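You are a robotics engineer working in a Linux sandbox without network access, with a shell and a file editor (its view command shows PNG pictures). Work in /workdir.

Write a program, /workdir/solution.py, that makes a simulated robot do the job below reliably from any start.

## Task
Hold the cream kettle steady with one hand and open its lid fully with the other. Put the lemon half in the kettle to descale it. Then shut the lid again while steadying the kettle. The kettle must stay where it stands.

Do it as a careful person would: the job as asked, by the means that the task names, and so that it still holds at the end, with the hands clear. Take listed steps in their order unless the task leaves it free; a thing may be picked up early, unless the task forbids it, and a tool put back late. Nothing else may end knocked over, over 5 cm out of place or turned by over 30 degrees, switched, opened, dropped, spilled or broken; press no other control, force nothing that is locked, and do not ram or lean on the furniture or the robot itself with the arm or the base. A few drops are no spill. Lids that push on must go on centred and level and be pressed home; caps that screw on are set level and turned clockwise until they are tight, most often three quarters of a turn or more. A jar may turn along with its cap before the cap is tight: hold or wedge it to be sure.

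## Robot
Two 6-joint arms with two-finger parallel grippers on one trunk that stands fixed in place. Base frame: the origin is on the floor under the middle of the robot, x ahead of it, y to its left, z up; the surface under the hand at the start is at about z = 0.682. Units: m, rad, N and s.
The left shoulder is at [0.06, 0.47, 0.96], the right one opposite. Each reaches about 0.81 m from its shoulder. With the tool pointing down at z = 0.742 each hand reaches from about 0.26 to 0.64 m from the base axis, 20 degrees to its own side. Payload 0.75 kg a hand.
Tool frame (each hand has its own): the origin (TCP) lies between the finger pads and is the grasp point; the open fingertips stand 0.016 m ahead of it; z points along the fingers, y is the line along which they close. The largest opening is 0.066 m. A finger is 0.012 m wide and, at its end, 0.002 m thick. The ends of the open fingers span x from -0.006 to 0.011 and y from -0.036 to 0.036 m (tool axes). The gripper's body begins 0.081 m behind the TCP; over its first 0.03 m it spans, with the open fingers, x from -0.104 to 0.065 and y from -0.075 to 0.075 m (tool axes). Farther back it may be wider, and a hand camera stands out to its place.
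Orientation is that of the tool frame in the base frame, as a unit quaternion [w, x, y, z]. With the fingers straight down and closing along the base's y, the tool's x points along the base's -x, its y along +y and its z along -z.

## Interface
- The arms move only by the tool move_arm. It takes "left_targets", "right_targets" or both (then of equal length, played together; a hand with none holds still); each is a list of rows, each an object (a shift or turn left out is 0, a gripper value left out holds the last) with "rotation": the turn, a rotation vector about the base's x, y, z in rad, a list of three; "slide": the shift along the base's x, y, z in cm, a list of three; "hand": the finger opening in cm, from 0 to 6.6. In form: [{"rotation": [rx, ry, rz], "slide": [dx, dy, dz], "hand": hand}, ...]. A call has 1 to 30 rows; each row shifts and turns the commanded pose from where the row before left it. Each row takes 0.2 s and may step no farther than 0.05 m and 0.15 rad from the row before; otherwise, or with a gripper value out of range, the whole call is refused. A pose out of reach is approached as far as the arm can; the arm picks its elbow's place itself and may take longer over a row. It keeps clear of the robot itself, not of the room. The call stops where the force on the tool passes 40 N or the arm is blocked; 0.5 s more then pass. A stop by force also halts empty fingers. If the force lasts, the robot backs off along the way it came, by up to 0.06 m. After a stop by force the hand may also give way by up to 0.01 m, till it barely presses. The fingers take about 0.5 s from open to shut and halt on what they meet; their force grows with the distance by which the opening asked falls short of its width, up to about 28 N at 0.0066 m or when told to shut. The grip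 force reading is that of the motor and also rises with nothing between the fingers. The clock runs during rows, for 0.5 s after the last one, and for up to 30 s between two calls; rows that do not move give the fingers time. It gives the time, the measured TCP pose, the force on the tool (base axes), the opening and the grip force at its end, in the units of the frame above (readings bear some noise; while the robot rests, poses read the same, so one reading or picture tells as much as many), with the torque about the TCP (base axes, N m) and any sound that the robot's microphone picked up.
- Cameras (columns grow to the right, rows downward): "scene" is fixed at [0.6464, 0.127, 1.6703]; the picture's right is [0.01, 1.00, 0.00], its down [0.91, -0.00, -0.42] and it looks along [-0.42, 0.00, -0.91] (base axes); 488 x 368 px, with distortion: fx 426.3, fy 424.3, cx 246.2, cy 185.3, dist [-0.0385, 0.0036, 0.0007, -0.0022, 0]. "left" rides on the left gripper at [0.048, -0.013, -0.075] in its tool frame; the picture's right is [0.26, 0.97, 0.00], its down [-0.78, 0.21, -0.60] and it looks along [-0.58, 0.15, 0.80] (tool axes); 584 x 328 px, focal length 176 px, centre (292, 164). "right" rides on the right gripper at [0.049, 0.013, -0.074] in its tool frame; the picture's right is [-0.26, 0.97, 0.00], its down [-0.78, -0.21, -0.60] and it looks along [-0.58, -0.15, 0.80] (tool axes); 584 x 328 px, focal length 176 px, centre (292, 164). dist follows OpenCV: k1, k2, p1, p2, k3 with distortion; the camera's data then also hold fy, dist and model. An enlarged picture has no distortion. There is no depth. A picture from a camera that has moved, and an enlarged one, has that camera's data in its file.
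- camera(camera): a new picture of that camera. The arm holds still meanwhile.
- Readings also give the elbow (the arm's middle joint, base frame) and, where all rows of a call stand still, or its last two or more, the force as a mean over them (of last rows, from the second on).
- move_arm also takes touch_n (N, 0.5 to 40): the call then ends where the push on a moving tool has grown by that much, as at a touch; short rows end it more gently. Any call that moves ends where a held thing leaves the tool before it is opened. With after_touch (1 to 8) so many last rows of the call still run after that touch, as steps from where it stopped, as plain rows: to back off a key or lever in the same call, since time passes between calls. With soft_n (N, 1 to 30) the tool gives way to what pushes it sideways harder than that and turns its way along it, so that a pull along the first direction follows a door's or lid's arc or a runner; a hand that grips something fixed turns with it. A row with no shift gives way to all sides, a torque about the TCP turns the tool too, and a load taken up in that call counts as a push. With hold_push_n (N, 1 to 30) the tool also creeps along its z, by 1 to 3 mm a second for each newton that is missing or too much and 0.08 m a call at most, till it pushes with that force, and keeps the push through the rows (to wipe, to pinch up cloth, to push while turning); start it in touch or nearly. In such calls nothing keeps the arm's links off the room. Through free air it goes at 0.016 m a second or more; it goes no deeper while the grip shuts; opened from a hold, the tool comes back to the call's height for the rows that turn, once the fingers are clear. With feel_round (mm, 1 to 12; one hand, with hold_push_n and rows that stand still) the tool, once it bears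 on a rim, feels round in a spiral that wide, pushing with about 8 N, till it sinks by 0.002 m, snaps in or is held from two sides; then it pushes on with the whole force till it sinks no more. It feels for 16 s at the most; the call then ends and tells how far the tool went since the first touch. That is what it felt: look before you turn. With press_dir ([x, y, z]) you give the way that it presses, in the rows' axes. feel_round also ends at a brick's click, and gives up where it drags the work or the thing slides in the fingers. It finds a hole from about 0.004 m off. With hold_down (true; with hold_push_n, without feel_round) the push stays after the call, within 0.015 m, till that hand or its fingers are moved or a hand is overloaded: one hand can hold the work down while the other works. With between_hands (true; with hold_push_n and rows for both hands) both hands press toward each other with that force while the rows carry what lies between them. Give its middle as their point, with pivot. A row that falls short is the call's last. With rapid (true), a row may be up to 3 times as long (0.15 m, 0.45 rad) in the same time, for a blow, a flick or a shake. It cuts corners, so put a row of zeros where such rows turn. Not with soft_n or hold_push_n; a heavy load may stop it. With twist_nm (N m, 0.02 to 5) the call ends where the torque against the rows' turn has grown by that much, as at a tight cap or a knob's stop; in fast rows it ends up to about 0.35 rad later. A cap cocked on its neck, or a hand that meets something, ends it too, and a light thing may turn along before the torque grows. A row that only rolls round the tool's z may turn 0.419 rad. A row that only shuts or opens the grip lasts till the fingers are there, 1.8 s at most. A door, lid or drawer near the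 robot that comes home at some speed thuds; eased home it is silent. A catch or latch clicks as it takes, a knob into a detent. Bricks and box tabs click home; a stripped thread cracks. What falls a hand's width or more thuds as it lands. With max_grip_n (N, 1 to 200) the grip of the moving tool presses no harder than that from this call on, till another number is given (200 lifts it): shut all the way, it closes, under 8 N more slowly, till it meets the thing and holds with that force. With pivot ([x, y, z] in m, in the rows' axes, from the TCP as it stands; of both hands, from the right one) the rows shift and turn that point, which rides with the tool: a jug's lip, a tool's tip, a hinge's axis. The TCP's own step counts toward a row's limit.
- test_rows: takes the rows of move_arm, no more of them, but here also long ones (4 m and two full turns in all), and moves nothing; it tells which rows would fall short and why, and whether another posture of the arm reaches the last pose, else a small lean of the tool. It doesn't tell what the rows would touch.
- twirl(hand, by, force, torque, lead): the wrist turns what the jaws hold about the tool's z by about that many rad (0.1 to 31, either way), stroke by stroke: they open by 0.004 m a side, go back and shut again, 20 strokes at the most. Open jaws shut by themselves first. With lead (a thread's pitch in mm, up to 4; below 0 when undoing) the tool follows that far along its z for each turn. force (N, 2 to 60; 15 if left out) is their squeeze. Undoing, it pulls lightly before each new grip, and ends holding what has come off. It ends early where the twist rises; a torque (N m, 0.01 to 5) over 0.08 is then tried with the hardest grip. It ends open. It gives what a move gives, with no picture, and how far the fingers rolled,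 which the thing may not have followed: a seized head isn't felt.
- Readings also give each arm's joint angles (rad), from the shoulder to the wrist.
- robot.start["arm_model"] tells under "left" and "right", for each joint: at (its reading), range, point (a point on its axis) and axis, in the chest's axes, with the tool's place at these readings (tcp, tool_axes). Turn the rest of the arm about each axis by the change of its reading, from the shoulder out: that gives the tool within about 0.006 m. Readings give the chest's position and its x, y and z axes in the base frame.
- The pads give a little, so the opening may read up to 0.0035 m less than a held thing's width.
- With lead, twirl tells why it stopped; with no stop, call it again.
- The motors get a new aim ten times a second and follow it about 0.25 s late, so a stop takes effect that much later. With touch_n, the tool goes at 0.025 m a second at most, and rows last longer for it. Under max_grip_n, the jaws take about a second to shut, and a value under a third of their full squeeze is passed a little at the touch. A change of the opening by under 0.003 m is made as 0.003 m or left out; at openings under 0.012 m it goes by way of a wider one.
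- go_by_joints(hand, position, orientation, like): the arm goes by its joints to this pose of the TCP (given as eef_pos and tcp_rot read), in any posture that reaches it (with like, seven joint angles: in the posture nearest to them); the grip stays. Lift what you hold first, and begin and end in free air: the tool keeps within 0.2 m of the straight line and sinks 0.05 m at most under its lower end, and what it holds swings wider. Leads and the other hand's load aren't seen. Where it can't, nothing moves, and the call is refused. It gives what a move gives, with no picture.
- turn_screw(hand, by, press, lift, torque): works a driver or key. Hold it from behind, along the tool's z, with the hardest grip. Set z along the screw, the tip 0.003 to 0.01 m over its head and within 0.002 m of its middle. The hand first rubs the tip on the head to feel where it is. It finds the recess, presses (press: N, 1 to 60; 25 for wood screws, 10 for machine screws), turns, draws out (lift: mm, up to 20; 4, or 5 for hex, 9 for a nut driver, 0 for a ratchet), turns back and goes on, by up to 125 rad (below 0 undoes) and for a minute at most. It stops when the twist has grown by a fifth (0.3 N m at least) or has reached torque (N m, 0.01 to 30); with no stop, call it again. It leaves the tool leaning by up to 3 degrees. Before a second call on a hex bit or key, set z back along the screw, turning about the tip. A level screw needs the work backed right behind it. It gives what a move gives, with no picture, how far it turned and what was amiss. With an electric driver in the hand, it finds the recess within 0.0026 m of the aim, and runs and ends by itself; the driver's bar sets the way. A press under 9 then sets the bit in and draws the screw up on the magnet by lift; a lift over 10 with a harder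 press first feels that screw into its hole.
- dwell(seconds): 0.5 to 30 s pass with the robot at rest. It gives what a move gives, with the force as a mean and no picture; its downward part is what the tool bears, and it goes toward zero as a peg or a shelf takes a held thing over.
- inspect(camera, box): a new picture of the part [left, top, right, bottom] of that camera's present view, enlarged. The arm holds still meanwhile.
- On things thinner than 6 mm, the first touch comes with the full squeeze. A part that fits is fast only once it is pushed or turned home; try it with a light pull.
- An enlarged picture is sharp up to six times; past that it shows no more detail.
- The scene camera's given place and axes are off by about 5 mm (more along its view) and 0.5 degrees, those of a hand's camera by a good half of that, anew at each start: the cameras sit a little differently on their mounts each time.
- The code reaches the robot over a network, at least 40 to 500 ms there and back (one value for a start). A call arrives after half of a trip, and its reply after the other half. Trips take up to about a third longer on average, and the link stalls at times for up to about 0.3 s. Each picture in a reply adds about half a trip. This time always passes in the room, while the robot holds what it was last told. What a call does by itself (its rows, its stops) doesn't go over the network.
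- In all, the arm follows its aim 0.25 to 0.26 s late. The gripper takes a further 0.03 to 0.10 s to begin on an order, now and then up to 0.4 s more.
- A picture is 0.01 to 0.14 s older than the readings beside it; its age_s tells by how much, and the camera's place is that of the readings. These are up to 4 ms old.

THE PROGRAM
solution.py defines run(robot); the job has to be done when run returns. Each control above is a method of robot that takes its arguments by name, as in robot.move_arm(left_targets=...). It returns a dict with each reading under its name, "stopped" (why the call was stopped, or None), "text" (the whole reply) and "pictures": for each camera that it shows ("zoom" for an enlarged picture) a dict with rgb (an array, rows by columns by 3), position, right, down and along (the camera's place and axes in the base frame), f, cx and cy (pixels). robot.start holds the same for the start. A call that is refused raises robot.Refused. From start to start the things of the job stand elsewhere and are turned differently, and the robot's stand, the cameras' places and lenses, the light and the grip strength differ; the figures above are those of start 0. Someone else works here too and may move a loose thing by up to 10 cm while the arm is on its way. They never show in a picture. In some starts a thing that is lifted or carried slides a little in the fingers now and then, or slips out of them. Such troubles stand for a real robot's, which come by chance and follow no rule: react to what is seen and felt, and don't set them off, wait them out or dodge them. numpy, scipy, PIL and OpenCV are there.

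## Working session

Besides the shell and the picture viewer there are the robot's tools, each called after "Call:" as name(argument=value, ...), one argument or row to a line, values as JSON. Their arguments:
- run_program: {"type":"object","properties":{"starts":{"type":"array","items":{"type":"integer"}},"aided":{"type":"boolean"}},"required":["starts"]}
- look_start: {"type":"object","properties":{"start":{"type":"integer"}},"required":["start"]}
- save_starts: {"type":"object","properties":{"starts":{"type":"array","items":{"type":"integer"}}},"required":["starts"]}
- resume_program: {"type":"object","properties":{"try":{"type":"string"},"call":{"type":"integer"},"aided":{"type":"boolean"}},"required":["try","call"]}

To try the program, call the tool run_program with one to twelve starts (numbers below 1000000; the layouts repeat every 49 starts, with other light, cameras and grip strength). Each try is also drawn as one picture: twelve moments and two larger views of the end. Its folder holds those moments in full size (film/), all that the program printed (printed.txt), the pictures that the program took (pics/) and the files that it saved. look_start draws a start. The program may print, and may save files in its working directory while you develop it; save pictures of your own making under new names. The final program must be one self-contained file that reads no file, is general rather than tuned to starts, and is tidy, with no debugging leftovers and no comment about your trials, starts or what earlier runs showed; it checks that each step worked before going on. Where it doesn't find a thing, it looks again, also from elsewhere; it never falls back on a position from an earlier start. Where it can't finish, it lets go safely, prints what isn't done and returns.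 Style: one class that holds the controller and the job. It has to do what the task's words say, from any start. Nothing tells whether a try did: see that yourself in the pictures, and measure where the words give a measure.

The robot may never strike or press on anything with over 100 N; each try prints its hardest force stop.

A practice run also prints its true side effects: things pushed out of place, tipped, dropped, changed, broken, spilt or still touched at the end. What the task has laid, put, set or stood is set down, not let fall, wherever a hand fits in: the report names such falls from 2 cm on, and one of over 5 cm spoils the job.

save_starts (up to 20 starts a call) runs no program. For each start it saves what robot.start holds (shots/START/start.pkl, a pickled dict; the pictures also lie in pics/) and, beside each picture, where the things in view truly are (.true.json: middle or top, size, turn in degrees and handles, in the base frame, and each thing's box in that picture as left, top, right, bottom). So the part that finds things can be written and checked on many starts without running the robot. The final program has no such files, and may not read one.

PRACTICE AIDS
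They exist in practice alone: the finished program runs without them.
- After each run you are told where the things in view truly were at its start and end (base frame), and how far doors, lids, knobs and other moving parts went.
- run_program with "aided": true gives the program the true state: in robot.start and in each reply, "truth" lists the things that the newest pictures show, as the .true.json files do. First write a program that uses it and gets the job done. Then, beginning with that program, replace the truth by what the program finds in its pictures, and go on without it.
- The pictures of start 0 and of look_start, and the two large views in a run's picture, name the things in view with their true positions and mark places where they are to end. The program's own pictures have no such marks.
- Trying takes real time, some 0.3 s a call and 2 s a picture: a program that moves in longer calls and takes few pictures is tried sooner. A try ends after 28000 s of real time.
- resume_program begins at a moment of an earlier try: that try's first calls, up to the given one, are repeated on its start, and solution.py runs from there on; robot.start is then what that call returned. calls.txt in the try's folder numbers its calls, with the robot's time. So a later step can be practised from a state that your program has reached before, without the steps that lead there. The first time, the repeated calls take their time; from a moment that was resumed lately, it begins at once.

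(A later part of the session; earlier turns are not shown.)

```bash
cd /workdir; mkdir -p dev; cat > dev/list.py <<'E'
import json,pickle,glob,numpy as np
for s in range(49):
    th={}
    for c in ['left','right','scene']:
        for t in json.load(open(f'shots/{s}/pics/000_{c}.true.json'))['things']:
            th.setdefault(t['name'],t)
    st=pickle.load(open(f'shots/{s}/start.pkl','rb'))
    k=th.get('kettle');l=th.get('kettle lid');m=th.get('lemon half');sw=th.get('kettle switch')
    print(s,'K',k['centre'],k['size'],k['yaw'],k['foot_top_z'],'H',k['handles'],'| L',l and (l['centre'],l['handles'],l['pivot'],l['shut_open']),'| M',m and (m['centre'],m['size'],m['tilt']),[n for n in th if n not in('kettle','kettle lid','lemon half','kettle switch')])
print()
for s in range(49):
    st=pickle.load(open(f'shots/{s}/start.pkl','rb'))
    p=st['pictures']['scene']
    print(s,st['left_eef_pos'],st['right_eef_pos'],st['chest position'],p['position'],p['along'],p['f'],p['rgb'].shape, st['pictures']['left']['f'],st['pictures']['left']['rgb'].shape, st['arm_model']['left']['point'][1])
E
python3 dev/list.py
cat > dev/mont.py <<'E'
import sys,cv2,numpy as np
def mont(ims,cols):
    h=max(i.shape[0] for i in ims);w=max(i.shape[1] for i in ims)
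    rows=(len(ims)+cols-1)//cols
    o=np.zeros((rows*h,cols*w,3),np.uint8)
    for k,i in enumerate(ims):
        o[k//cols*h:k//cols*h+i.shape[0],k%cols*w:k%cols*w+i.shape[1]]=i
    return o
if __name__=='__main__':
    out=sys.argv[1];cols=int(sys.argv[2])
    ims=[]
    for f in sys.argv[3:]:
        i=cv2.imread(f);cv2.putText(i,f[-32:],(3,12),0,0.45,(0,255,255),1);ims.append(i)
    cv2.imwrite(out,mont(ims,cols))
E
python3 dev/mont.py dev/m1.png 4 $(for s in $(seq 0 15); do echo shots/$s/pics/000_scene.png; done)
```

```text
0 K [0.421, 0.137, 0.78] [0.219, 0.156, 0.196] -147.0 [0.682, 0.878] H [[0.342, 0.086, 0.795]] | L ([0.444, 0.152, 0.881], [[0.458, 0.161, 0.904]], [0.395, 0.121, 0.881], [0.0, 82.0]) | M ([0.467, -0.033, 0.695], [0.053, 0.053, 0.026], 0) ['lid']
1 K [0.472, 0.083, 0.78] [0.219, 0.156, 0.196] 3.0 [0.682, 0.878] H [[0.566, 0.088, 0.795]] | L ([0.444, 0.083, 0.881], [[0.428, 0.081, 0.904]], [0.502, 0.085, 0.881], [0.0, 82.0]) | M ([0.399, -0.261, 0.695], [0.053, 0.053, 0.026], 0) ['lid']
2 K [0.574, 0.085, 0.78] [0.219, 0.156, 0.196] -18.0 [0.682, 0.878] H [[0.663, 0.055, 0.795]] | L ([0.547, 0.094, 0.881], [[0.532, 0.099, 0.904]], [0.602, 0.075, 0.881], [0.0, 82.0]) | M ([0.385, -0.252, 0.695], [0.053, 0.053, 0.026], 0) ['lid']
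3 K [0.537, 0.105, 0.78] [0.219, 0.156, 0.196] 16.0 [0.682, 0.878] H [[0.627, 0.131, 0.795]] | L ([0.51, 0.097, 0.881], [[0.495, 0.092, 0.904]], [0.566, 0.113, 0.881], [0.0, 82.0]) | M ([0.299, -0.18, 0.695], [0.053, 0.053, 0.026], 0) ['lid', 'apricot jam jar']
4 K [0.434, 0.16, 0.78] [0.219, 0.156, 0.196] -53.0 [0.682, 0.878] H [[0.49, 0.085, 0.795]] | L ([0.418, 0.182, 0.881], [[0.407, 0.195, 0.904]], [0.452, 0.136, 0.881], [0.0, 82.0]) | M ([0.419, -0.055, 0.695], [0.053, 0.053, 0.026], 0) ['lid', 'apricot jam jar']
5 K [0.476, 0.042, 0.78] [0.219, 0.156, 0.196] 84.0 [0.682, 0.878] H [[0.485, 0.135, 0.795]] | L ([0.473, 0.014, 0.881], [[0.472, -0.002, 0.904]], [0.479, 0.072, 0.881], [0.0, 82.0]) | M ([0.551, -0.177, 0.695], [0.053, 0.053, 0.026], 0) []
6 K [0.47, 0.189, 0.78] [0.219, 0.156, 0.196] -89.0 [0.682, 0.878] H [[0.471, 0.096, 0.795]] | L ([0.471, 0.217, 0.881], [[0.47, 0.234, 0.904]], [0.471, 0.159, 0.881], [0.0, 82.0]) | M ([0.428, -0.087, 0.695], [0.053, 0.053, 0.026], 0) ['lid']
7 K [0.372, 0.121, 0.78] [0.219, 0.156, 0.196] 173.0 [0.682, 0.878] H [[0.279, 0.133, 0.795]] | L ([0.4, 0.117, 0.881], [[0.416, 0.115, 0.904]], [0.342, 0.125, 0.881], [0.0, 82.0]) | M ([0.343, -0.124, 0.695], [0.053, 0.053, 0.026], 0) ['lid', 'apricot jam jar']
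8 K [0.379, 0.125, 0.78] [0.219, 0.156, 0.196] 22.0 [0.682, 0.878] H [[0.466, 0.161, 0.795]] | L ([0.353, 0.115, 0.881], [[0.338, 0.108, 0.904]], [0.407, 0.136, 0.881], [0.0, 82.0]) | M ([0.437, -0.062, 0.695], [0.053, 0.053, 0.026], 0) ['lid']
9 K [0.555, 0.128, 0.78] [0.219, 0.156, 0.196] -77.0 [0.682, 0.878] H [[0.577, 0.037, 0.795]] | L ([0.549, 0.156, 0.881], [[0.545, 0.171, 0.904]], [0.562, 0.099, 0.881], [0.0, 82.0]) | M ([0.445, -0.123, 0.695], [0.053, 0.053, 0.026], 0) ['lid', 'apricot jam jar']
10 K [0.371, 0.148, 0.78] [0.219, 0.156, 0.196] 98.0 [0.682, 0.878] H [[0.357, 0.241, 0.795]] | L ([0.374, 0.12, 0.881], [[0.377, 0.104, 0.904]], [0.366, 0.178, 0.881], [0.0, 82.0]) | M ([0.47, -0.086, 0.695], [0.053, 0.053, 0.026], 0) ['lid', 'apricot jam jar']
11 K [0.448, 0.099, 0.78] [0.219, 0.156, 0.196] 1.0 [0.682, 0.878] H [[0.542, 0.101, 0.795]] | L ([0.42, 0.099, 0.881], [[0.404, 0.098, 0.904]], [0.479, 0.1, 0.881], [0.0, 82.0]) | M ([0.485, -0.162, 0.695], [0.053, 0.053, 0.026], 0) ['lid', 'apricot jam jar']
12 K [0.507, 0.018, 0.78] [0.219, 0.156, 0.196] 178.0 [0.682, 0.878] H [[0.413, 0.021, 0.795]] | L ([0.535, 0.017, 0.881], [[0.551, 0.017, 0.904]], [0.477, 0.019, 0.881], [0.0, 82.0]) | M ([0.533, -0.156, 0.695], [0.053, 0.053, 0.026], 0) ['lid', 'apricot jam jar']
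13 K [0.464, 0.057, 0.78] [0.219, 0.156, 0.196] 7.0 [0.682, 0.878] H [[0.557, 0.068, 0.795]] | L ([0.436, 0.054, 0.881], [[0.42, 0.051, 0.904]], [0.494, 0.06, 0.881], [0.0, 82.0]) | M ([0.533, -0.138, 0.695], [0.053, 0.053, 0.026], 0) ['lid', 'apricot jam jar']
14 K [0.394, 0.049, 0.78] [0.219, 0.156, 0.196] -4.0 [0.682, 0.878] H [[0.488, 0.042, 0.795]] | L ([0.366, 0.051, 0.881], [[0.35, 0.052, 0.904]], [0.424, 0.046, 0.881], [0.0, 82.0]) | M ([0.469, -0.186, 0.695], [0.053, 0.053, 0.026], 0) ['lid']
15 K [0.413, 0.096, 0.78] [0.219, 0.156, 0.196] -124.0 [0.682, 0.878] H [[0.361, 0.018, 0.795]] | L ([0.43, 0.119, 0.881], [[0.438, 0.133, 0.904]], [0.397, 0.071, 0.881], [0.0, 82.0]) | M ([0.443, -0.097, 0.695], [0.053, 0.053, 0.026], 0) ['lid', 'apricot jam jar']
16 K [0.529, 0.102, 0.78] [0.219, 0.156, 0.196] 80.0 [0.682, 0.878] H [[0.545, 0.194, 0.795]] | L ([0.524, 0.074, 0.881], [[0.522, 0.058, 0.904]], [0.534, 0.131, 0.881], [0.0, 82.0]) | M ([0.326, -0.051, 0.695], [0.053, 0.053, 0.026], 0) ['lid']
17 K [0.462, 0.099, 0.78] [0.219, 0.156, 0.196] -29.0 [0.682, 0.878] H [[0.544, 0.053, 0.795]] | L ([0.438, 0.113, 0.881], [[0.424, 0.12, 0.904]], [0.489, 0.084, 0.881], [0.0, 82.0]) | M ([0.454, -0.133, 0.695], [0.053, 0.053, 0.026], 0) ['lid']
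18 K [0.477, 0.126, 0.78] [0.219, 0.156, 0.196] -155.0 [0.682, 0.878] H [[0.393, 0.086, 0.795]] | L ([0.503, 0.137, 0.881], [[0.518, 0.144, 0.904]], [0.45, 0.113, 0.881], [0.0, 82.0]) | M ([0.359, -0.145, 0.695], [0.053, 0.053, 0.026], 0) ['lid', 'apricot jam jar']
19 K [0.478, -0.073, 0.78] [0.219, 0.156, 0.196] -95.0 [0.682, 0.878] H [[0.469, -0.166, 0.795]] | L ([0.481, -0.045, 0.881], [[0.482, -0.029, 0.904]], [0.475, -0.103, 0.881], [0.0, 82.0]) | M ([0.368, -0.248, 0.695], [0.053, 0.053, 0.026], 0) ['lid', 'apricot jam jar']
20 K [0.473, 0.142, 0.78] [0.219, 0.156, 0.196] -5.0 [0.682, 0.878] H [[0.567, 0.135, 0.795]] | L ([0.445, 0.145, 0.881], [[0.429, 0.146, 0.904]], [0.503, 0.14, 0.881], [0.0, 82.0]) | M ([0.502, -0.17, 0.695], [0.053, 0.053, 0.026], 0) []
21 K [0.473, 0.147, 0.78] [0.219, 0.156, 0.196] -163.0 [0.682, 0.878] H [[0.383, 0.12, 0.795]] | L ([0.5, 0.154, 0.881], [[0.515, 0.16, 0.904]], [0.444, 0.138, 0.881], [0.0, 82.0]) | M ([0.515, -0.043, 0.695], [0.053, 0.053, 0.026], 0) ['lid']
22 K [0.407, 0.149, 0.78] [0.219, 0.156, 0.196] -154.0 [0.682, 0.878] H [[0.322, 0.109, 0.795]] | L ([0.432, 0.161, 0.881], [[0.447, 0.168, 0.904]], [0.38, 0.136, 0.881], [0.0, 82.0]) | M ([0.518, -0.035, 0.695], [0.053, 0.053, 0.026], 0) ['lid', 'apricot jam jar', 'strawberry jam jar', 'slice of bread', 'toaster lever']
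23 K [0.36, 0.164, 0.78] [0.219, 0.156, 0.196] 75.0 [0.682, 0.878] H [[0.385, 0.255, 0.795]] | L ([0.352, 0.137, 0.881], [[0.349, 0.122, 0.904]], [0.368, 0.193, 0.881], [0.0, 82.0]) | M ([0.463, -0.109, 0.695], [0.053, 0.053, 0.026], 0) ['lid', 'apricot jam jar', 'strawberry jam jar']
24 K [0.37, 0.089, 0.78] [0.219, 0.156, 0.196] 173.0 [0.682, 0.878] H [[0.277, 0.101, 0.795]] | L ([0.398, 0.085, 0.881], [[0.414, 0.083, 0.904]], [0.34, 0.093, 0.881], [0.0, 82.0]) | M ([0.424, -0.142, 0.695], [0.053, 0.053, 0.026], 0) ['lid', 'apricot jam jar', 'slice of bread', 'strawberry jam jar']
25 K [0.511, 0.131, 0.78] [0.219, 0.156, 0.196] -13.0 [0.682, 0.878] H [[0.602, 0.111, 0.795]] | L ([0.483, 0.138, 0.881], [[0.467, 0.141, 0.904]], [0.54, 0.124, 0.881], [0.0, 82.0]) | M ([0.308, -0.088, 0.695], [0.053, 0.053, 0.026], 0) ['lid', 'apricot jam jar', 'strawberry jam jar', 'slice of bread', 'toaster browning dial']
26 K [0.406, 0.117, 0.78] [0.219, 0.156, 0.196] -88.0 [0.682, 0.878] H [[0.41, 0.024, 0.795]] | L ([0.406, 0.146, 0.881], [[0.404, 0.162, 0.904]], [0.408, 0.087, 0.881], [0.0, 82.0]) | M ([0.379, -0.057, 0.695], [0.053, 0.053, 0.026], 0) ['lid', 'apricot jam jar']
27 K [0.485, 0.163, 0.78] [0.219, 0.156, 0.196] -48.0 [0.682, 0.878] H [[0.547, 0.093, 0.795]] | L ([0.467, 0.184, 0.881], [[0.455, 0.196, 0.904]], [0.505, 0.14, 0.881], [0.0, 82.0]) | M ([0.438, -0.142, 0.695], [0.053, 0.053, 0.026], 0) ['lid']
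28 K [0.429, 0.047, 0.78] [0.219, 0.156, 0.196] -44.0 [0.682, 0.878] H [[0.497, -0.017, 0.795]] | L ([0.409, 0.067, 0.881], [[0.397, 0.078, 0.904]], [0.451, 0.027, 0.881], [0.0, 82.0]) | M ([0.472, -0.25, 0.695], [0.053, 0.053, 0.026], 0) ['lid', 'apricot jam jar']
29 K [0.476, 0.038, 0.78] [0.219, 0.156, 0.196] -93.0 [0.682, 0.878] H [[0.471, -0.056, 0.795]] | L ([0.477, 0.066, 0.881], [[0.478, 0.082, 0.904]], [0.474, 0.008, 0.881], [0.0, 82.0]) | M ([0.326, -0.073, 0.695], [0.053, 0.053, 0.026], 0) ['lid', 'apricot jam jar']
30 K [0.35, 0.117, 0.78] [0.219, 0.156, 0.196] 97.0 [0.682, 0.878] H [[0.338, 0.21, 0.795]] | L ([0.353, 0.089, 0.881], [[0.356, 0.073, 0.904]], [0.346, 0.147, 0.881], [0.0, 82.0]) | M ([0.341, -0.104, 0.695], [0.053, 0.053, 0.026], 0) ['lid', 'apricot jam jar']
31 K [0.447, 0.096, 0.78] [0.219, 0.156, 0.196] -67.0 [0.682, 0.878] H [[0.483, 0.01, 0.795]] | L ([0.437, 0.122, 0.881], [[0.43, 0.137, 0.904]], [0.459, 0.068, 0.881], [0.0, 82.0]) | M ([0.389, -0.102, 0.695], [0.053, 0.053, 0.026], 0) ['lid', 'apricot jam jar']
32 K [0.47, 0.117, 0.78] [0.219, 0.156, 0.196] 15.0 [0.682, 0.878] H [[0.561, 0.141, 0.795]] | L ([0.443, 0.11, 0.881], [[0.428, 0.106, 0.904]], [0.499, 0.125, 0.881], [0.0, 82.0]) | M ([0.29, -0.032, 0.695], [0.053, 0.053, 0.026], 0) ['lid', 'apricot jam jar']
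33 K [0.485, -0.004, 0.78] [0.219, 0.156, 0.196] -2.0 [0.682, 0.878] H [[0.579, -0.007, 0.795]] | L ([0.457, -0.003, 0.881], [[0.441, -0.003, 0.904]], [0.515, -0.005, 0.881], [0.0, 82.0]) | M ([0.304, -0.171, 0.695], [0.053, 0.053, 0.026], 0) ['lid']
34 K [0.486, 0.186, 0.78] [0.219, 0.156, 0.196] -90.0 [0.682, 0.878] H [[0.486, 0.092, 0.795]] | L ([0.487, 0.214, 0.881], [[0.486, 0.23, 0.904]], [0.486, 0.155, 0.881], [0.0, 82.0]) | M ([0.329, -0.149, 0.695], [0.053, 0.053, 0.026], 0) ['lid']
35 K [0.576, 0.109, 0.78] [0.219, 0.156, 0.196] -4.0 [0.682, 0.878] H [[0.67, 0.102, 0.795]] | L ([0.548, 0.111, 0.881], [[0.532, 0.112, 0.904]], [0.606, 0.106, 0.881], [0.0, 82.0]) | M ([0.401, -0.022, 0.695], [0.053, 0.053, 0.026], 0) ['lid', 'apricot jam jar']
36 K [0.423, 0.164, 0.78] [0.219, 0.156, 0.196] 152.0 [0.682, 0.878] H [[0.341, 0.208, 0.795]] | L ([0.448, 0.15, 0.881], [[0.462, 0.143, 0.904]], [0.397, 0.178, 0.881], [0.0, 82.0]) | M ([0.5, -0.066, 0.695], [0.053, 0.053, 0.026], 0) ['lid', 'apricot jam jar', 'strawberry jam jar', 'slice of bread', 'toaster lever', 'wire hen ornament']
37 K [0.507, 0.138, 0.78] [0.219, 0.156, 0.196] -97.0 [0.682, 0.878] H [[0.495, 0.045, 0.795]] | L ([0.511, 0.165, 0.881], [[0.513, 0.182, 0.904]], [0.503, 0.108, 0.881], [0.0, 82.0]) | M ([0.408, -0.131, 0.695], [0.053, 0.053, 0.026], 0) ['lid', 'apricot jam jar']
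38 K [0.472, 0.138, 0.78] [0.219, 0.156, 0.196] 101.0 [0.682, 0.878] H [[0.455, 0.23, 0.795]] | L ([0.477, 0.11, 0.881], [[0.48, 0.094, 0.904]], [0.467, 0.167, 0.881], [0.0, 82.0]) | M ([0.56, -0.095, 0.695], [0.053, 0.053, 0.026], 0) ['lid', 'apricot jam jar']
39 K [0.424, 0.139, 0.78] [0.219, 0.156, 0.196] 5.0 [0.682, 0.878] H [[0.518, 0.146, 0.795]] | L ([0.396, 0.137, 0.881], [[0.38, 0.135, 0.904]], [0.454, 0.141, 0.881], [0.0, 82.0]) | M ([0.372, 0.005, 0.695], [0.053, 0.053, 0.026], 0) ['lid']
40 K [0.425, 0.071, 0.78] [0.219, 0.156, 0.196] -97.0 [0.682, 0.878] H [[0.414, -0.022, 0.795]] | L ([0.429, 0.099, 0.881], [[0.43, 0.115, 0.904]], [0.422, 0.041, 0.881], [0.0, 82.0]) | M ([0.519, -0.125, 0.695], [0.053, 0.053, 0.026], 0) ['lid']
41 K [0.468, 0.047, 0.78] [0.219, 0.156, 0.196] 106.0 [0.682, 0.878] H [[0.442, 0.137, 0.795]] | L ([0.476, 0.02, 0.881], [[0.481, 0.005, 0.904]], [0.46, 0.076, 0.881], [0.0, 82.0]) | M ([0.456, -0.174, 0.695], [0.053, 0.053, 0.026], 0) ['lid', 'apricot jam jar']
42 K [0.464, 0.13, 0.78] [0.219, 0.156, 0.196] -76.0 [0.682, 0.878] H [[0.487, 0.039, 0.795]] | L ([0.457, 0.157, 0.881], [[0.453, 0.172, 0.904]], [0.471, 0.1, 0.881], [0.0, 82.0]) | M ([0.372, -0.137, 0.695], [0.053, 0.053, 0.026], 0) ['lid', 'apricot jam jar', 'slice of bread', 'toaster browning dial', 'strawberry jam jar', 'toaster lever', 'bread tray']
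43 K [0.492, 0.109, 0.78] [0.219, 0.156, 0.196] 98.0 [0.682, 0.878] H [[0.479, 0.202, 0.795]] | L ([0.495, 0.081, 0.881], [[0.498, 0.065, 0.904]], [0.487, 0.139, 0.881], [0.0, 82.0]) | M ([0.436, -0.136, 0.695], [0.053, 0.053, 0.026], 0) ['lid', 'apricot jam jar']
44 K [0.423, 0.128, 0.78] [0.219, 0.156, 0.196] -10.0 [0.682, 0.878] H [[0.515, 0.112, 0.795]] | L ([0.396, 0.133, 0.881], [[0.379, 0.135, 0.904]], [0.453, 0.123, 0.881], [0.0, 82.0]) | M ([0.432, -0.034, 0.695], [0.053, 0.053, 0.026], 0) []
45 K [0.461, 0.065, 0.78] [0.219, 0.156, 0.196] 22.0 [0.682, 0.878] H [[0.548, 0.099, 0.795]] | L ([0.435, 0.055, 0.881], [[0.42, 0.048, 0.904]], [0.489, 0.076, 0.881], [0.0, 82.0]) | M ([0.384, -0.177, 0.695], [0.053, 0.053, 0.026], 0) ['lid']
46 K [0.38, 0.042, 0.78] [0.219, 0.156, 0.196] 25.0 [0.682, 0.878] H [[0.465, 0.083, 0.795]] | L ([0.355, 0.031, 0.881], [[0.34, 0.023, 0.904]], [0.408, 0.055, 0.881], [0.0, 82.0]) | M ([0.531, -0.148, 0.695], [0.053, 0.053, 0.026], 0) ['lid', 'apricot jam jar']
47 K [0.473, 0.112, 0.78] [0.219, 0.156, 0.196] -39.0 [0.682, 0.878] H [[0.546, 0.053, 0.795]] | L ([0.452, 0.13, 0.881], [[0.439, 0.14, 0.904]], [0.497, 0.093, 0.881], [0.0, 82.0]) | M ([0.46, -0.076, 0.695], [0.053, 0.053, 0.026], 0) ['lid']
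48 K [0.436, 0.169, 0.78] [0.219, 0.156, 0.196] 139.0 [0.682, 0.878] H [[0.365, 0.23, 0.795]] | L ([0.457, 0.151, 0.881], [[0.47, 0.141, 0.904]], [0.413, 0.189, 0.881], [0.0, 82.0]) | M ([0.43, -0.104, 0.695], [0.053, 0.053, 0.026], 0) ['lid', 'apricot jam jar']

0 [0.3137, 0.277, 1.1196] [0.2874, -0.0398, 1.0627] [-0.0001, 0.0001, 0.9599] [0.6464 0.127  1.6703] [-0.419   0.0021 -0.908 ] 426.3 (368, 488, 3) 175.9 (328, 584, 3) [0.06, 0.47, 0.0]
1 [0.3078, 0.1752, 1.0895] [0.279, -0.0813, 1.0631] [-0.0, -0.0, 0.9598] [ 0.5073 -0.193   1.7225] [-0.1368  0.2416 -0.9607] 399.9 (368, 488, 3) 175.9 (328, 584, 3) [0.06, 0.47, 0.0]
2 [0.267, 0.113, 1.0643] [0.2773, -0.0843, 1.063] [0.0, 0.0002, 0.9602] [ 0.5493 -0.2907  1.7151] [-0.1141  0.3311 -0.9367] 434.7 (368, 488, 3) 175.9 (328, 584, 3) [0.06, 0.47, 0.0]
3 [0.3189, 0.1552, 1.064] [0.2741, -0.0937, 1.0639] [-0.0002, -0.0, 0.96] [ 0.6597 -0.2206  1.7144] [-0.3069  0.3131 -0.8988] 475.2 (368, 488, 3) 175.9 (328, 584, 3) [0.06, 0.47, 0.0]
4 [0.3682, 0.3484, 1.1095] [0.29, -0.0048, 1.0621] [0.0, 0.0001, 0.9599] [0.4887 0.2437 1.7194] [-0.2018 -0.2273 -0.9527] 475.2 (368, 488, 3) 175.9 (328, 584, 3) [0.06, 0.47, 0.0]
5 [0.2703, 0.1054, 1.0637] [0.2728, -0.0981, 1.0638] [0.0001, -0.0001, 0.9599] [0.6472 0.0431 1.7134] [-0.3575 -0.1182 -0.9264] 475.2 (368, 488, 3) 175.9 (328, 584, 3) [0.06, 0.47, 0.0]
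6 [0.3497, 0.313, 1.1271] [0.2903, -0.0084, 1.0617] [-0.0001, -0.0001, 0.96] [0.6271 0.2408 1.6775] [-0.3805 -0.142  -0.9138] 475.2 (368, 488, 3) 175.9 (328, 584, 3) [0.06, 0.47, 0.0]
7 [0.3094, 0.1725, 1.0641] [0.2843, -0.0564, 1.0623] [0.0001, -0.0001, 0.96] [ 0.332  -0.0302  1.7075] [-0.0511  0.0885 -0.9948] 475.2 (368, 488, 3) 175.9 (328, 584, 3) [0.06, 0.47, 0.0]
8 [0.2996, 0.1897, 1.1041] [0.2812, -0.0718, 1.0632] [-0.0001, 0.0003, 0.96] [ 0.2399 -0.0055  1.728 ] [ 0.0769  0.1401 -0.9872] 475.2 (368, 488, 3) 175.9 (328, 584, 3) [0.06, 0.47, 0.0]
9 [0.3333, 0.2525, 1.0649] [0.2862, -0.0492, 1.0628] [-0.0002, -0.0001, 0.9602] [0.5674 0.2939 1.6721] [-0.1675 -0.3145 -0.9344] 475.2 (368, 488, 3) 175.9 (328, 584, 3) [0.06, 0.47, 0.0]
10 [0.3457, 0.2361, 1.0647] [0.2876, -0.0367, 1.063] [0.0, 0.0, 0.96] [0.0975 0.2672 1.7088] [ 0.2452 -0.2391 -0.9395] 475.2 (368, 488, 3) 175.9 (328, 584, 3) [0.06, 0.47, 0.0]
11 [0.3177, 0.1566, 1.0642] [0.2752, -0.0926, 1.0632] [0.0001, -0.0001, 0.9601] [ 0.4923 -0.1691  1.7188] [-0.1422  0.2472 -0.9585] 413.7 (368, 488, 3) 175.9 (328, 584, 3) [0.06, 0.47, 0.0]
12 [0.2735, 0.0975, 1.0641] [0.2637, -0.1209, 1.1057] [0.0002, -0.0002, 0.9601] [ 0.5676 -0.2083  1.6849] [-0.2194  0.2304 -0.948 ] 430.3 (368, 488, 3) 175.9 (328, 584, 3) [0.06, 0.47, 0.0]
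13 [0.3146, 0.1625, 1.0641] [0.2743, -0.0942, 1.0627] [-0.0001, 0.0, 0.9601] [ 0.627  -0.1954  1.6863] [-0.2967  0.264  -0.9178] 388.0 (368, 488, 3) 175.9 (328, 584, 3) [0.06, 0.47, 0.0]
14 [0.2734, 0.0957, 1.1047] [0.2753, -0.0914, 1.0628] [-0.0001, 0.0001, 0.9599] [ 0.4276 -0.043   1.7504] [-0.2007  0.028  -0.9792] 454.5 (368, 488, 3) 175.9 (328, 584, 3) [0.06, 0.47, 0.0]
15 [0.3094, 0.173, 1.0871] [0.2859, -0.0508, 1.0626] [0.0001, 0.0001, 0.96] [0.6125 0.0319 1.681 ] [-0.3839  0.0405 -0.9225] 430.8 (368, 488, 3) 175.9 (328, 584, 3) [0.06, 0.47, 0.0]
16 [0.2875, 0.207, 1.1225] [0.2719, -0.1, 1.0634] [-0.0001, -0.0001, 0.9601] [ 0.494  -0.1126  1.7046] [-0.1213  0.2744 -0.954 ] 475.2 (368, 488, 3) 175.9 (328, 584, 3) [0.06, 0.47, 0.0]
17 [0.3141, 0.1645, 1.0644] [0.2791, -0.0791, 1.0632] [-0.0, 0.0, 0.9601] [0.6834 0.0697 2.0373] [-0.2904 -0.0366 -0.9562] 475.2 (368, 488, 3) 175.9 (328, 584, 3) [0.06, 0.47, 0.0]
18 [0.3433, 0.2397, 1.0995] [0.2755, -0.0908, 1.0631] [-0.0001, -0.0001, 0.96] [0.6561 0.0591 1.6906] [-0.3604  0.0194 -0.9326] 430.2 (368, 488, 3) 175.9 (328, 584, 3) [0.06, 0.47, 0.0]
19 [0.2828, 0.0646, 1.0628] [0.3508, -0.2284, 1.0644] [-0.0002, 0.0, 0.96] [ 0.6198 -0.124   1.665 ] [-0.3503  0.0462 -0.9355] 447.2 (368, 488, 3) 175.9 (328, 584, 3) [0.06, 0.47, 0.0]
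20 [0.292, 0.2006, 1.1449] [0.2796, -0.0786, 1.0892] [0.0001, 0.0, 0.9599] [ 0.465  -0.0614  1.7523] [-0.0705  0.1921 -0.9788] 373.2 (368, 488, 3) 175.9 (328, 584, 3) [0.06, 0.47, 0.0]
21 [0.3148, 0.2758, 1.1548] [0.2824, -0.0653, 1.0638] [-0.0001, -0.0004, 0.96] [0.6128 0.0986 1.7011] [-0.3128  0.0219 -0.9496] 440.5 (368, 488, 3) 175.9 (328, 584, 3) [0.06, 0.47, 0.0]
22 [0.406, 0.3691, 1.0642] [0.2849, -0.0554, 1.0629] [0.0, -0.0, 0.9601] [0.6612 0.2132 1.7191] [-0.4276 -0.0663 -0.9015] 451.6 (368, 488, 3) 175.9 (328, 584, 3) [0.06, 0.47, 0.0]
23 [0.3714, 0.3042, 1.0646] [0.2893, -0.0168, 1.0625] [-0.0001, 0.0001, 0.9599] [0.2552 0.0024 1.7758] [ 0.0521  0.137  -0.9892] 475.2 (368, 488, 3) 175.9 (328, 584, 3) [0.06, 0.47, 0.0]
24 [0.3462, 0.2348, 1.0647] [0.2725, -0.0993, 1.0632] [-0.0001, 0.0003, 0.9601] [0.2911 0.09   1.7539] [-0.011  -0.0445 -0.9989] 475.2 (368, 488, 3) 175.9 (328, 584, 3) [0.06, 0.47, 0.0]
25 [0.4053, 0.2816, 1.0646] [0.2843, -0.057, 1.0625] [0.0001, 0.0001, 0.9598] [0.7219 0.081  1.6956] [-0.4036  0.0414 -0.914 ] 426.1 (368, 488, 3) 175.9 (328, 584, 3) [0.06, 0.47, 0.0]
26 [0.3536, 0.2234, 1.0642] [0.2859, -0.0516, 1.0959] [-0.0001, 0.0, 0.9598] [0.3866 0.0636 1.7019] [-0.1128  0.0561 -0.992 ] 475.2 (368, 488, 3) 175.9 (328, 584, 3) [0.06, 0.47, 0.0]
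27 [0.2988, 0.1905, 1.1267] [0.2886, -0.031, 1.063] [0.0, 0.0, 0.9599] [0.555  0.1568 1.7225] [-0.226  -0.1089 -0.968 ] 475.2 (368, 488, 3) 175.9 (328, 584, 3) [0.06, 0.47, 0.0]
28 [0.3211, 0.1508, 1.0642] [0.2773, -0.0844, 1.0628] [0.0003, -0.0001, 0.9601] [ 0.2841 -0.0636  1.7639] [ 0.1016  0.0699 -0.9924] 475.2 (368, 488, 3) 175.9 (328, 584, 3) [0.06, 0.47, 0.0]
29 [0.3062, 0.178, 1.064] [0.2756, -0.0917, 1.0936] [0.0001, -0.0001, 0.9599] [0.4161 0.0933 1.6954] [-0.066  -0.1066 -0.9921] 475.2 (368, 488, 3) 175.9 (328, 584, 3) [0.06, 0.47, 0.0]
30 [0.3115, 0.1694, 1.0647] [0.2762, -0.0887, 1.0631] [0.0, -0.0, 0.96] [0.4675 0.1174 1.6956] [-0.3021 -0.1365 -0.9435] 475.2 (368, 488, 3) 175.9 (328, 584, 3) [0.06, 0.47, 0.0]
31 [0.3088, 0.1745, 1.0639] [0.2863, -0.0461, 1.0624] [0.0001, -0.0001, 0.96] [0.5599 0.0085 1.6827] [-0.292   0.0747 -0.9535] 421.6 (368, 488, 3) 175.9 (328, 584, 3) [0.06, 0.47, 0.0]
32 [0.3507, 0.2286, 1.064] [0.2853, -0.0503, 1.0625] [0.0002, -0.0001, 0.9599] [0.5641 0.0317 1.6918] [-0.2679  0.0625 -0.9614] 418.6 (368, 488, 3) 175.9 (328, 584, 3) [0.06, 0.47, 0.0]
33 [0.2751, 0.0921, 1.0633] [0.3234, -0.1445, 1.064] [0.0002, 0.0, 0.9602] [ 0.4801 -0.0302  1.7016] [-0.1596 -0.0224 -0.9869] 461.1 (368, 488, 3) 175.9 (328, 584, 3) [0.06, 0.47, 0.0]
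34 [0.2945, 0.2984, 1.1465] [0.29, -0.0146, 1.0625] [-0.0001, 0.0, 0.9601] [0.546  0.1637 1.7391] [-0.2367 -0.0425 -0.9707] 475.2 (368, 488, 3) 175.9 (328, 584, 3) [0.06, 0.47, 0.0]
35 [0.3506, 0.229, 1.0648] [0.2774, -0.0842, 1.0632] [-0.0, -0.0001, 0.9599] [0.5578 0.1936 1.6911] [-0.1676 -0.254  -0.9526] 475.2 (368, 488, 3) 175.9 (328, 584, 3) [0.06, 0.47, 0.0]
36 [0.4343, 0.3748, 1.0643] [0.2882, -0.0315, 1.0623] [0.0, -0.0, 0.96] [0.5987 0.1684 1.7436] [-0.3335 -0.1078 -0.9366] 475.2 (368, 488, 3) 175.9 (328, 584, 3) [0.06, 0.47, 0.0]
37 [0.358, 0.2171, 1.0647] [0.2856, -0.0498, 1.0632] [0.0, 0.0, 0.96] [0.6766 0.1646 1.6709] [-0.3804 -0.1474 -0.913 ] 475.2 (368, 488, 3) 175.9 (328, 584, 3) [0.06, 0.47, 0.0]
38 [0.3419, 0.2412, 1.0646] [0.2751, -0.0935, 1.0629] [-0.0001, 0.0001, 0.96] [0.6273 0.1073 1.7319] [-0.3252 -0.0422 -0.9447] 475.2 (368, 488, 3) 175.9 (328, 584, 3) [0.06, 0.47, 0.0]
39 [0.3052, 0.2861, 1.137] [0.2846, -0.055, 1.0632] [0.0, 0.0, 0.9599] [0.0865 0.1671 1.6431] [ 0.3826 -0.0741 -0.9209] 475.2 (368, 488, 3) 175.9 (328, 584, 3) [0.06, 0.47, 0.0]
40 [0.313, 0.1666, 1.1153] [0.2726, -0.0989, 1.0633] [0.0001, 0.0001, 0.9599] [0.183  0.0665 1.7299] [ 0.2074 -0.0258 -0.9779] 475.2 (368, 488, 3) 175.9 (328, 584, 3) [0.06, 0.47, 0.0]
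41 [0.319, 0.1538, 1.0638] [0.2729, -0.0979, 1.0997] [-0.0, -0.0001, 0.96] [ 0.6493 -0.0411  1.679 ] [-0.3808  0.0593 -0.9228] 438.1 (368, 488, 3) 175.9 (328, 584, 3) [0.06, 0.47, 0.0]
42 [0.4251, 0.3386, 1.0644] [0.2866, -0.0444, 1.0624] [0.0001, 0.0, 0.9599] [0.4717 0.141  1.745 ] [-0.16   -0.1107 -0.9809] 475.2 (368, 488, 3) 175.9 (328, 584, 3) [0.06, 0.47, 0.0]
43 [0.3124, 0.1672, 1.0639] [0.2774, -0.0859, 1.0915] [-0.0002, 0.0001, 0.9601] [ 0.6182 -0.2041  1.6524] [-0.3068  0.3105 -0.8997] 427.4 (368, 488, 3) 175.9 (328, 584, 3) [0.06, 0.47, 0.0]
44 [0.2879, 0.2071, 1.1478] [0.2881, -0.0349, 1.0627] [-0.0, -0.0001, 0.96] [0.6237 0.06   1.649 ] [-0.4211  0.0248 -0.9067] 403.7 (368, 488, 3) 175.9 (328, 584, 3) [0.06, 0.47, 0.0]
45 [0.2714, 0.1011, 1.0634] [0.2782, -0.0817, 1.0635] [0.0001, -0.0001, 0.96] [ 0.4572 -0.0402  1.7078] [-0.1361  0.0938 -0.9863] 446.8 (368, 488, 3) 175.9 (328, 584, 3) [0.06, 0.47, 0.0]
46 [0.2671, 0.113, 1.0638] [0.2724, -0.0992, 1.0637] [-0.0001, 0.0003, 0.9599] [ 0.4617 -0.0486  1.7698] [-0.1779  0.0733 -0.9813] 393.2 (368, 488, 3) 175.9 (328, 584, 3) [0.06, 0.47, 0.0]
47 [0.3001, 0.189, 1.1068] [0.2862, -0.0467, 1.0631] [-0.0002, 0.0002, 0.96] [0.5519 0.0911 1.698 ] [-0.2551 -0.0237 -0.9666] 431.9 (368, 488, 3) 175.9 (328, 584, 3) [0.06, 0.47, 0.0]
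48 [0.3499, 0.23, 1.0638] [0.2886, -0.0274, 1.0629] [0.0, -0.0002, 0.9599] [ 0.6025 -0.0576  1.6931] [-0.3081  0.2083 -0.9283] 433.2 (368, 488, 3) 175.9 (328, 584, 3) [0.06, 0.47, 0.0]
```

View /workdir/dev/m1.png

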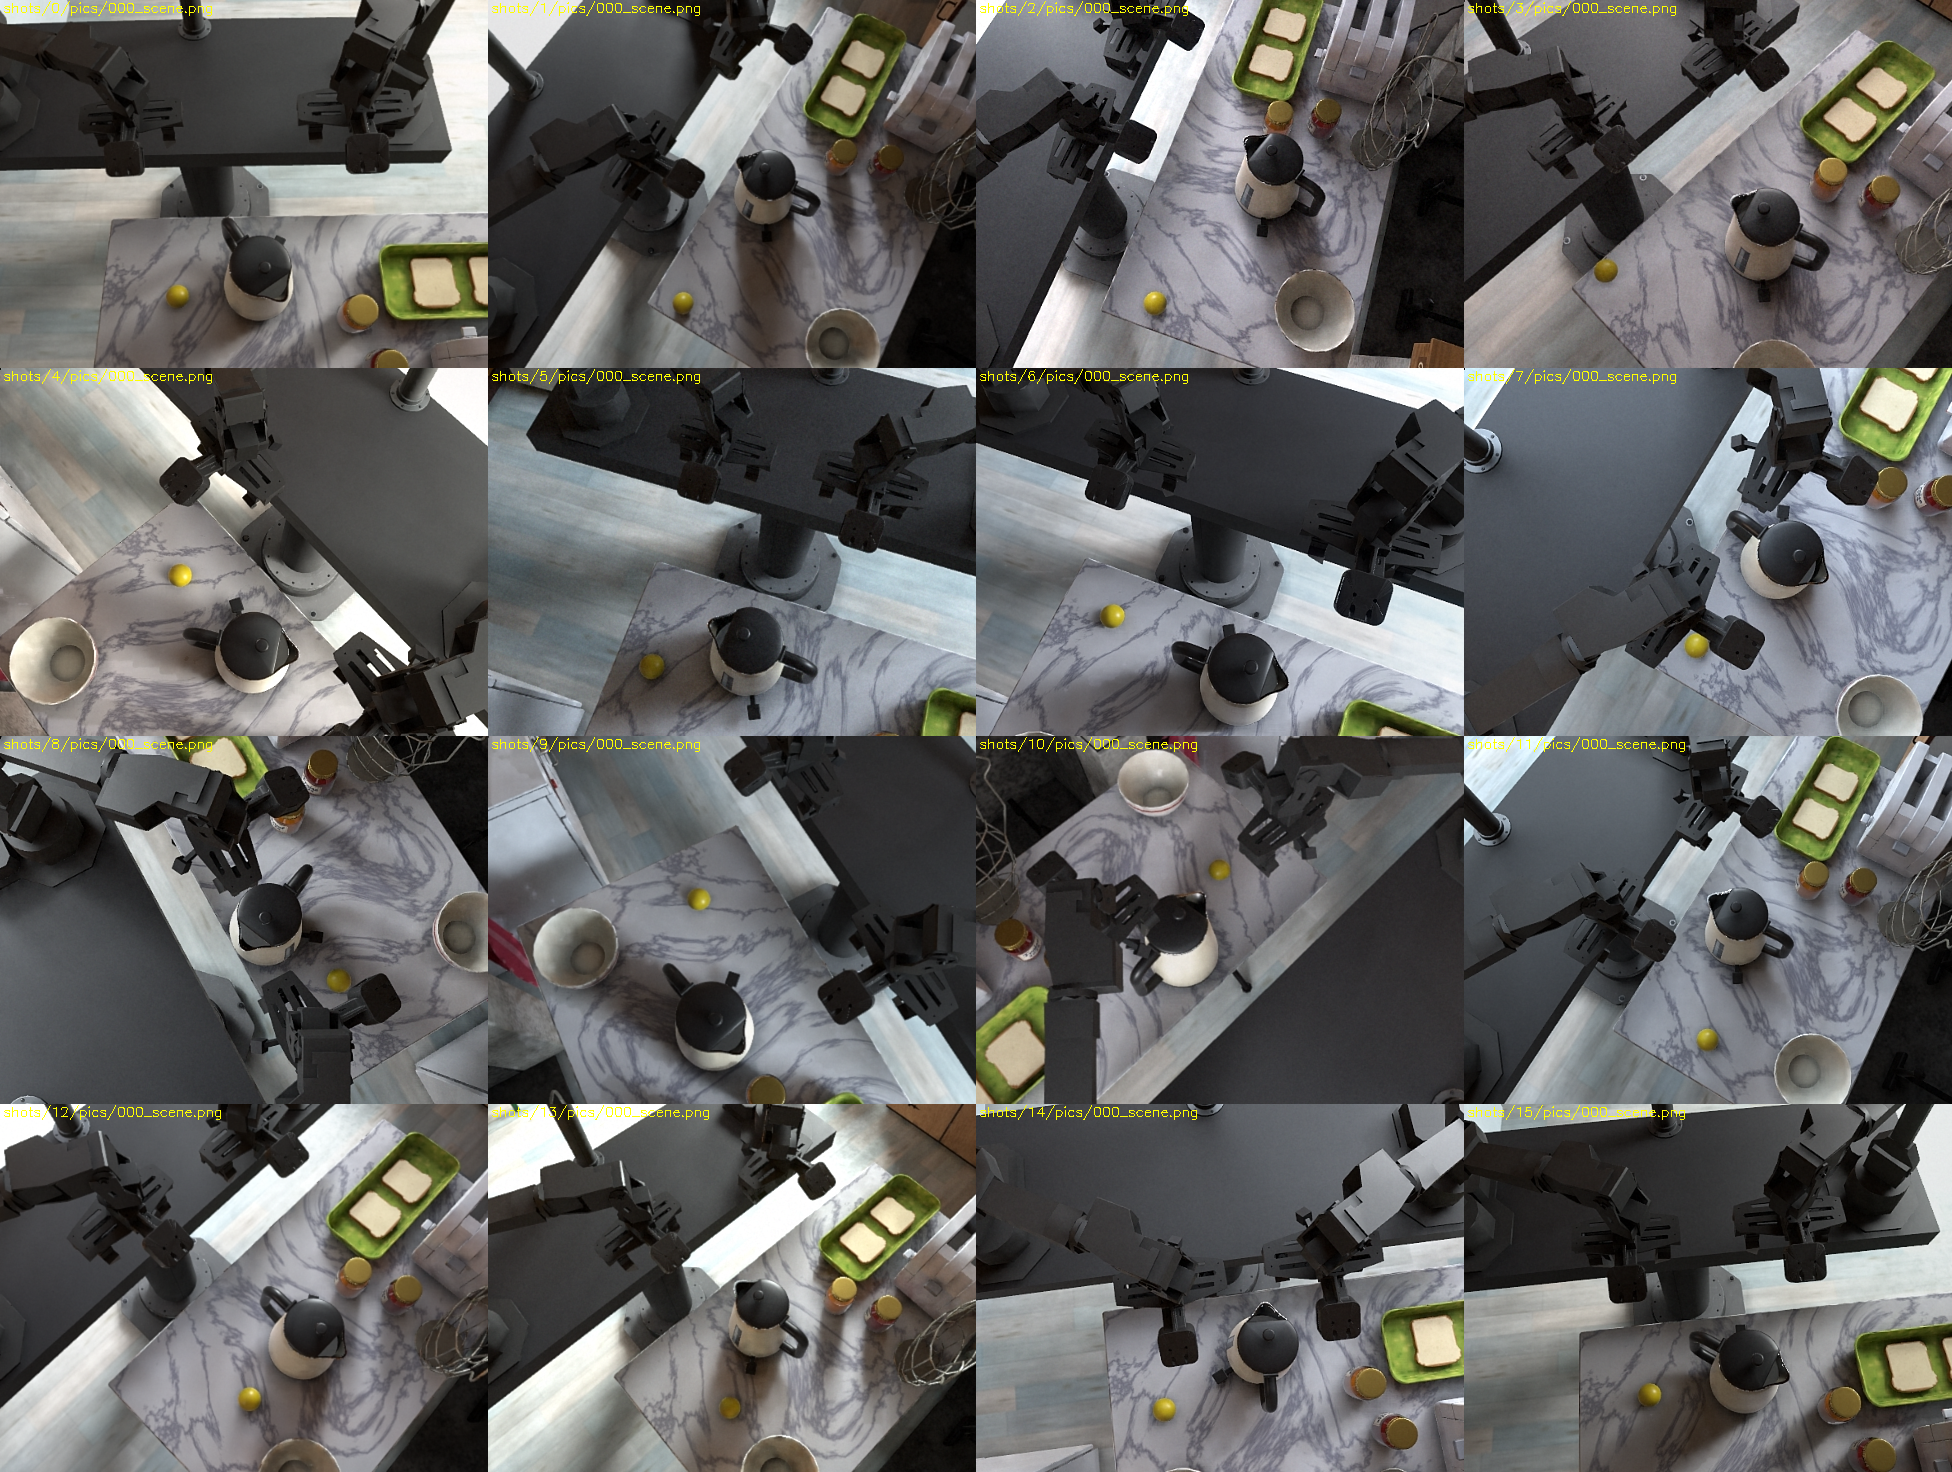

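```bash
cd /workdir; cat > dev/kin.py <<'E'
import numpy as np
from scipy.spatial.transform import Rotation as Rot
SH={'left':np.array([0.06,0.47,0.96]),'right':np.array([0.06,-0.47,0.96])}
SG={'left':-1,'right':1}
def Rz(a): c,s=np.cos(a),np.sin(a); return np.array([[c,-s,0],[s,c,0],[0,0,1.]])
def Ry(a): c,s=np.cos(a),np.sin(a); return np.array([[c,0,s],[0,1,0],[-s,0,c]])
LO=np.array([-3.05433,-1.81514,0,0.03491,-3.05433,-1.8326,-3.05433]);HI=np.array([3.05433,1.22173,0,3.10669,3.05433,2.19911,3.05433])
def fk(h,q):
    s=SG[h];R=Rz(s*q[0])@Ry(q[1]);e=SH[h]+R@[0.06,0,0.3]
    R=R@Ry(q[3]);w=e+R@[0,0,0.3]
    R=R@Rz(s*q[4])@Ry(q[5])@Rz(s*q[6])
    return w+R@[0,0,0.2],R,e,w
def ik(h,p,R):
    s=SG[h];w=p-0.2*R[:,2]-SH[h];r=np.hypot(w[0],w[1]);d=np.hypot(r,w[2]);L=np.hypot(.06,.3);o=np.arctan2(.06,.3)
    c=(d*d-L*L-.09)/(2*L*.3)
    if abs(c)>1: return []
    b=np.arccos(c);a=np.arctan2(r,w[2])-np.arctan2(.3*np.sin(b),L+.3*np.cos(b))
    q1=np.arctan2(w[1],w[0]);q2=a-o;q4=b+o
    M=(Rz(q1)@Ry(q2+q4)).T@R
    out=[]
    for sg in(1,-1):
        q6=sg*np.arccos(np.clip(M[2,2],-1,1))
        q5=np.arctan2(sg*M[1,2],sg*M[0,2]);q7=np.arctan2(sg*M[2,1],-sg*M[2,0])
        q=np.array([s*q1,q2,0,q4,s*q5,q6,s*q7])
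        if (q>=LO-1e-9).all() and (q<=HI+1e-9).all(): out.append(q)
    return out
def qR(q): return Rot.from_quat([q[1],q[2],q[3],q[0]]).as_matrix()
def Rq(R): x=Rot.from_matrix(R).as_quat(); return [float(x[3]),float(x[0]),float(x[1]),float(x[2])]
if __name__=='__main__':
    import pickle
    for s in range(0,49,8):
        st=pickle.load(open(f'shots/{s}/start.pkl','rb'))
        for h in SH:
            q=np.array(st['arm_model'][h]['at']);p,R,e,w=fk(h,q)
            print(s,h,np.round(p-st[h+'_eef_pos'],4),np.round(np.degrees(Rot.from_matrix(R@qR(st[h+'_tcp_rot']).T).as_rotvec()),2),np.round(ik(h,p,R)[0]-q,4))
E
python3 dev/kin.py
cat > solution.py <<'E'
import numpy as np, pickle, os, sys, time
from scipy.spatial.transform import Rotation as Rot
def qR(q): return Rot.from_quat([q[1],q[2],q[3],q[0]]).as_matrix()
def Rq(R): x=Rot.from_matrix(R).as_quat(); return [float(x[3]),float(x[0]),float(x[1]),float(x[2])]
def run(robot):
    print(os.getcwd(), os.listdir('.'), os.path.exists('/workdir/dev/kin.py'), os.cpu_count(), sys.version)
    print([m for m in dir(robot) if not m.startswith('_')])
    th={t['name']:t for t in robot.start['truth']}
    print(robot.start['truth'])
    b=th['kettle'].get('box')
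    print(b)
    log=[]
    r=robot.inspect(camera='scene',box=[205,205,315,330]); log.append(r); print(r['text']); print({k:v for k,v in r['pictures']['zoom'].items() if k!='rgb'}, r['pictures']['zoom']['rgb'].shape)
    r=robot.inspect(camera='scene',box=[150,270,210,320]); log.append(r)
    z=[0,0,0]
    r=robot.move_arm(left_targets=[{'slide':[2,0,0]}]*2); print(r['text']); print(r.keys(), list(r['pictures'])); log.append(r)
    r=robot.move_arm(left_targets=[{'slide':[0,0,0]}]*2); print(r['text'])
    r=robot.move_arm(left_targets=[{'slide':[0,0,0.2]}]*1); print(r['left_eef_pos'])
    r=robot.move_arm(left_targets=[{'slide':[0,0,0.2]}]*1); print(r['left_eef_pos'])
    r=robot.move_arm(left_targets=[{'slide':[0,0,0.2]}]*1); print(r['left_eef_pos'])
    r=robot.test_rows(left_targets=[{'slide':[50,0,0]}]); print(r)
    K=np.array([0.444,0.152,0.881])
    def frame(z,x):
        z=np.array(z,float);z/=np.linalg.norm(z);x=np.array(x,float);x-=z*(x@z);x/=np.linalg.norm(x);return np.c_[x,np.cross(z,x),z]
    for p,R in [(K+[0,0,0.10],frame([0.3,-0.3,-1],[-1,1,0])),(K+[-0.06,0.1,0.06],frame([0.6,-0.8,-0.5],[0,0,-1])),(K+[-0.09,0.13,-0.03],frame([0.6,-0.8,-0.3],[0,0,1]))]:
        try:
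            r=robot.go_by_joints(hand='left',position=list(map(float,p)),orientation=Rq(R)); print(p,Rq(R)); print(r['text'])
        except robot.Refused as e: print('refused',e)
        r=robot.camera(camera='left'); log.append(r)
        r=robot.inspect(camera='left',box=[146,0,438,200]); log.append(r)
    pickle.dump(log,open('log.pkl','wb'))
E
```

```text
0 left [ 0.0005 -0.0003 -0.0002] [0.05 0.15 0.01] [ 0. -0.  0.  0.  0. -0.  0.]
0 right [ 0.0001  0.0004 -0.0006] [-0.01  0.07 -0.01] [ 0. -0.  0.  0. -0. -0.  0.]
8 left [ 0.0001 -0.0003 -0.0004] [0.08 0.1  0.03] [-0.     -0.     -0.0002  0.      0.     -0.     -0.    ]
8 right [ 0.0002  0.0007 -0.0004] [-0.04 -0.02  0.09] [ 0. -0.  0.  0. -0. -0.  0.]
16 left [ 0.0004 -0.0003 -0.0001] [-0.04 -0.01 -0.08] [ 0.  0.  0. -0.  0.  0.  0.]
16 right [ 0.0002  0.0005 -0.0003] [-0.02  0.04  0.04] [ 0. -0.  0. -0.  0.  0.  0.]
24 left [ 0.0003 -0.0003 -0.0003] [ 0.05  0.05 -0.08] [ 0. -0.  0.  0.  0. -0.  0.]
24 right [ 0.0001  0.0003 -0.0002] [-0.    0.04  0.08] [ 0. -0.  0.  0. -0. -0.  0.]
32 left [ 0.0003 -0.0005 -0.0001] [0.05 0.12 0.03] [ 0. -0.  0.  0.  0. -0. -0.]
32 right [ 0.0002  0.0006 -0.0005] [0.06 0.   0.06] [ 0. -0.  0.  0.  0. -0.  0.]
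40 left [ 0.0003 -0.0004 -0.0003] [-0.    0.05 -0.08] [ 0. -0.  0.  0.  0. -0.  0.]
40 right [ 0.0001  0.0005 -0.0004] [-0.02  0.04  0.01] [ 0. -0.  0.  0. -0.  0.  0.]
48 left [ 0.0002 -0.0003 -0.0001] [0.   0.05 0.02] [ 0.  0.  0.  0. -0. -0.  0.]
48 right [ 0.0001  0.0004 -0.0006] [-0.01  0.04  0.02] [ 0. -0.  0.  0.  0.  0.  0.]
```

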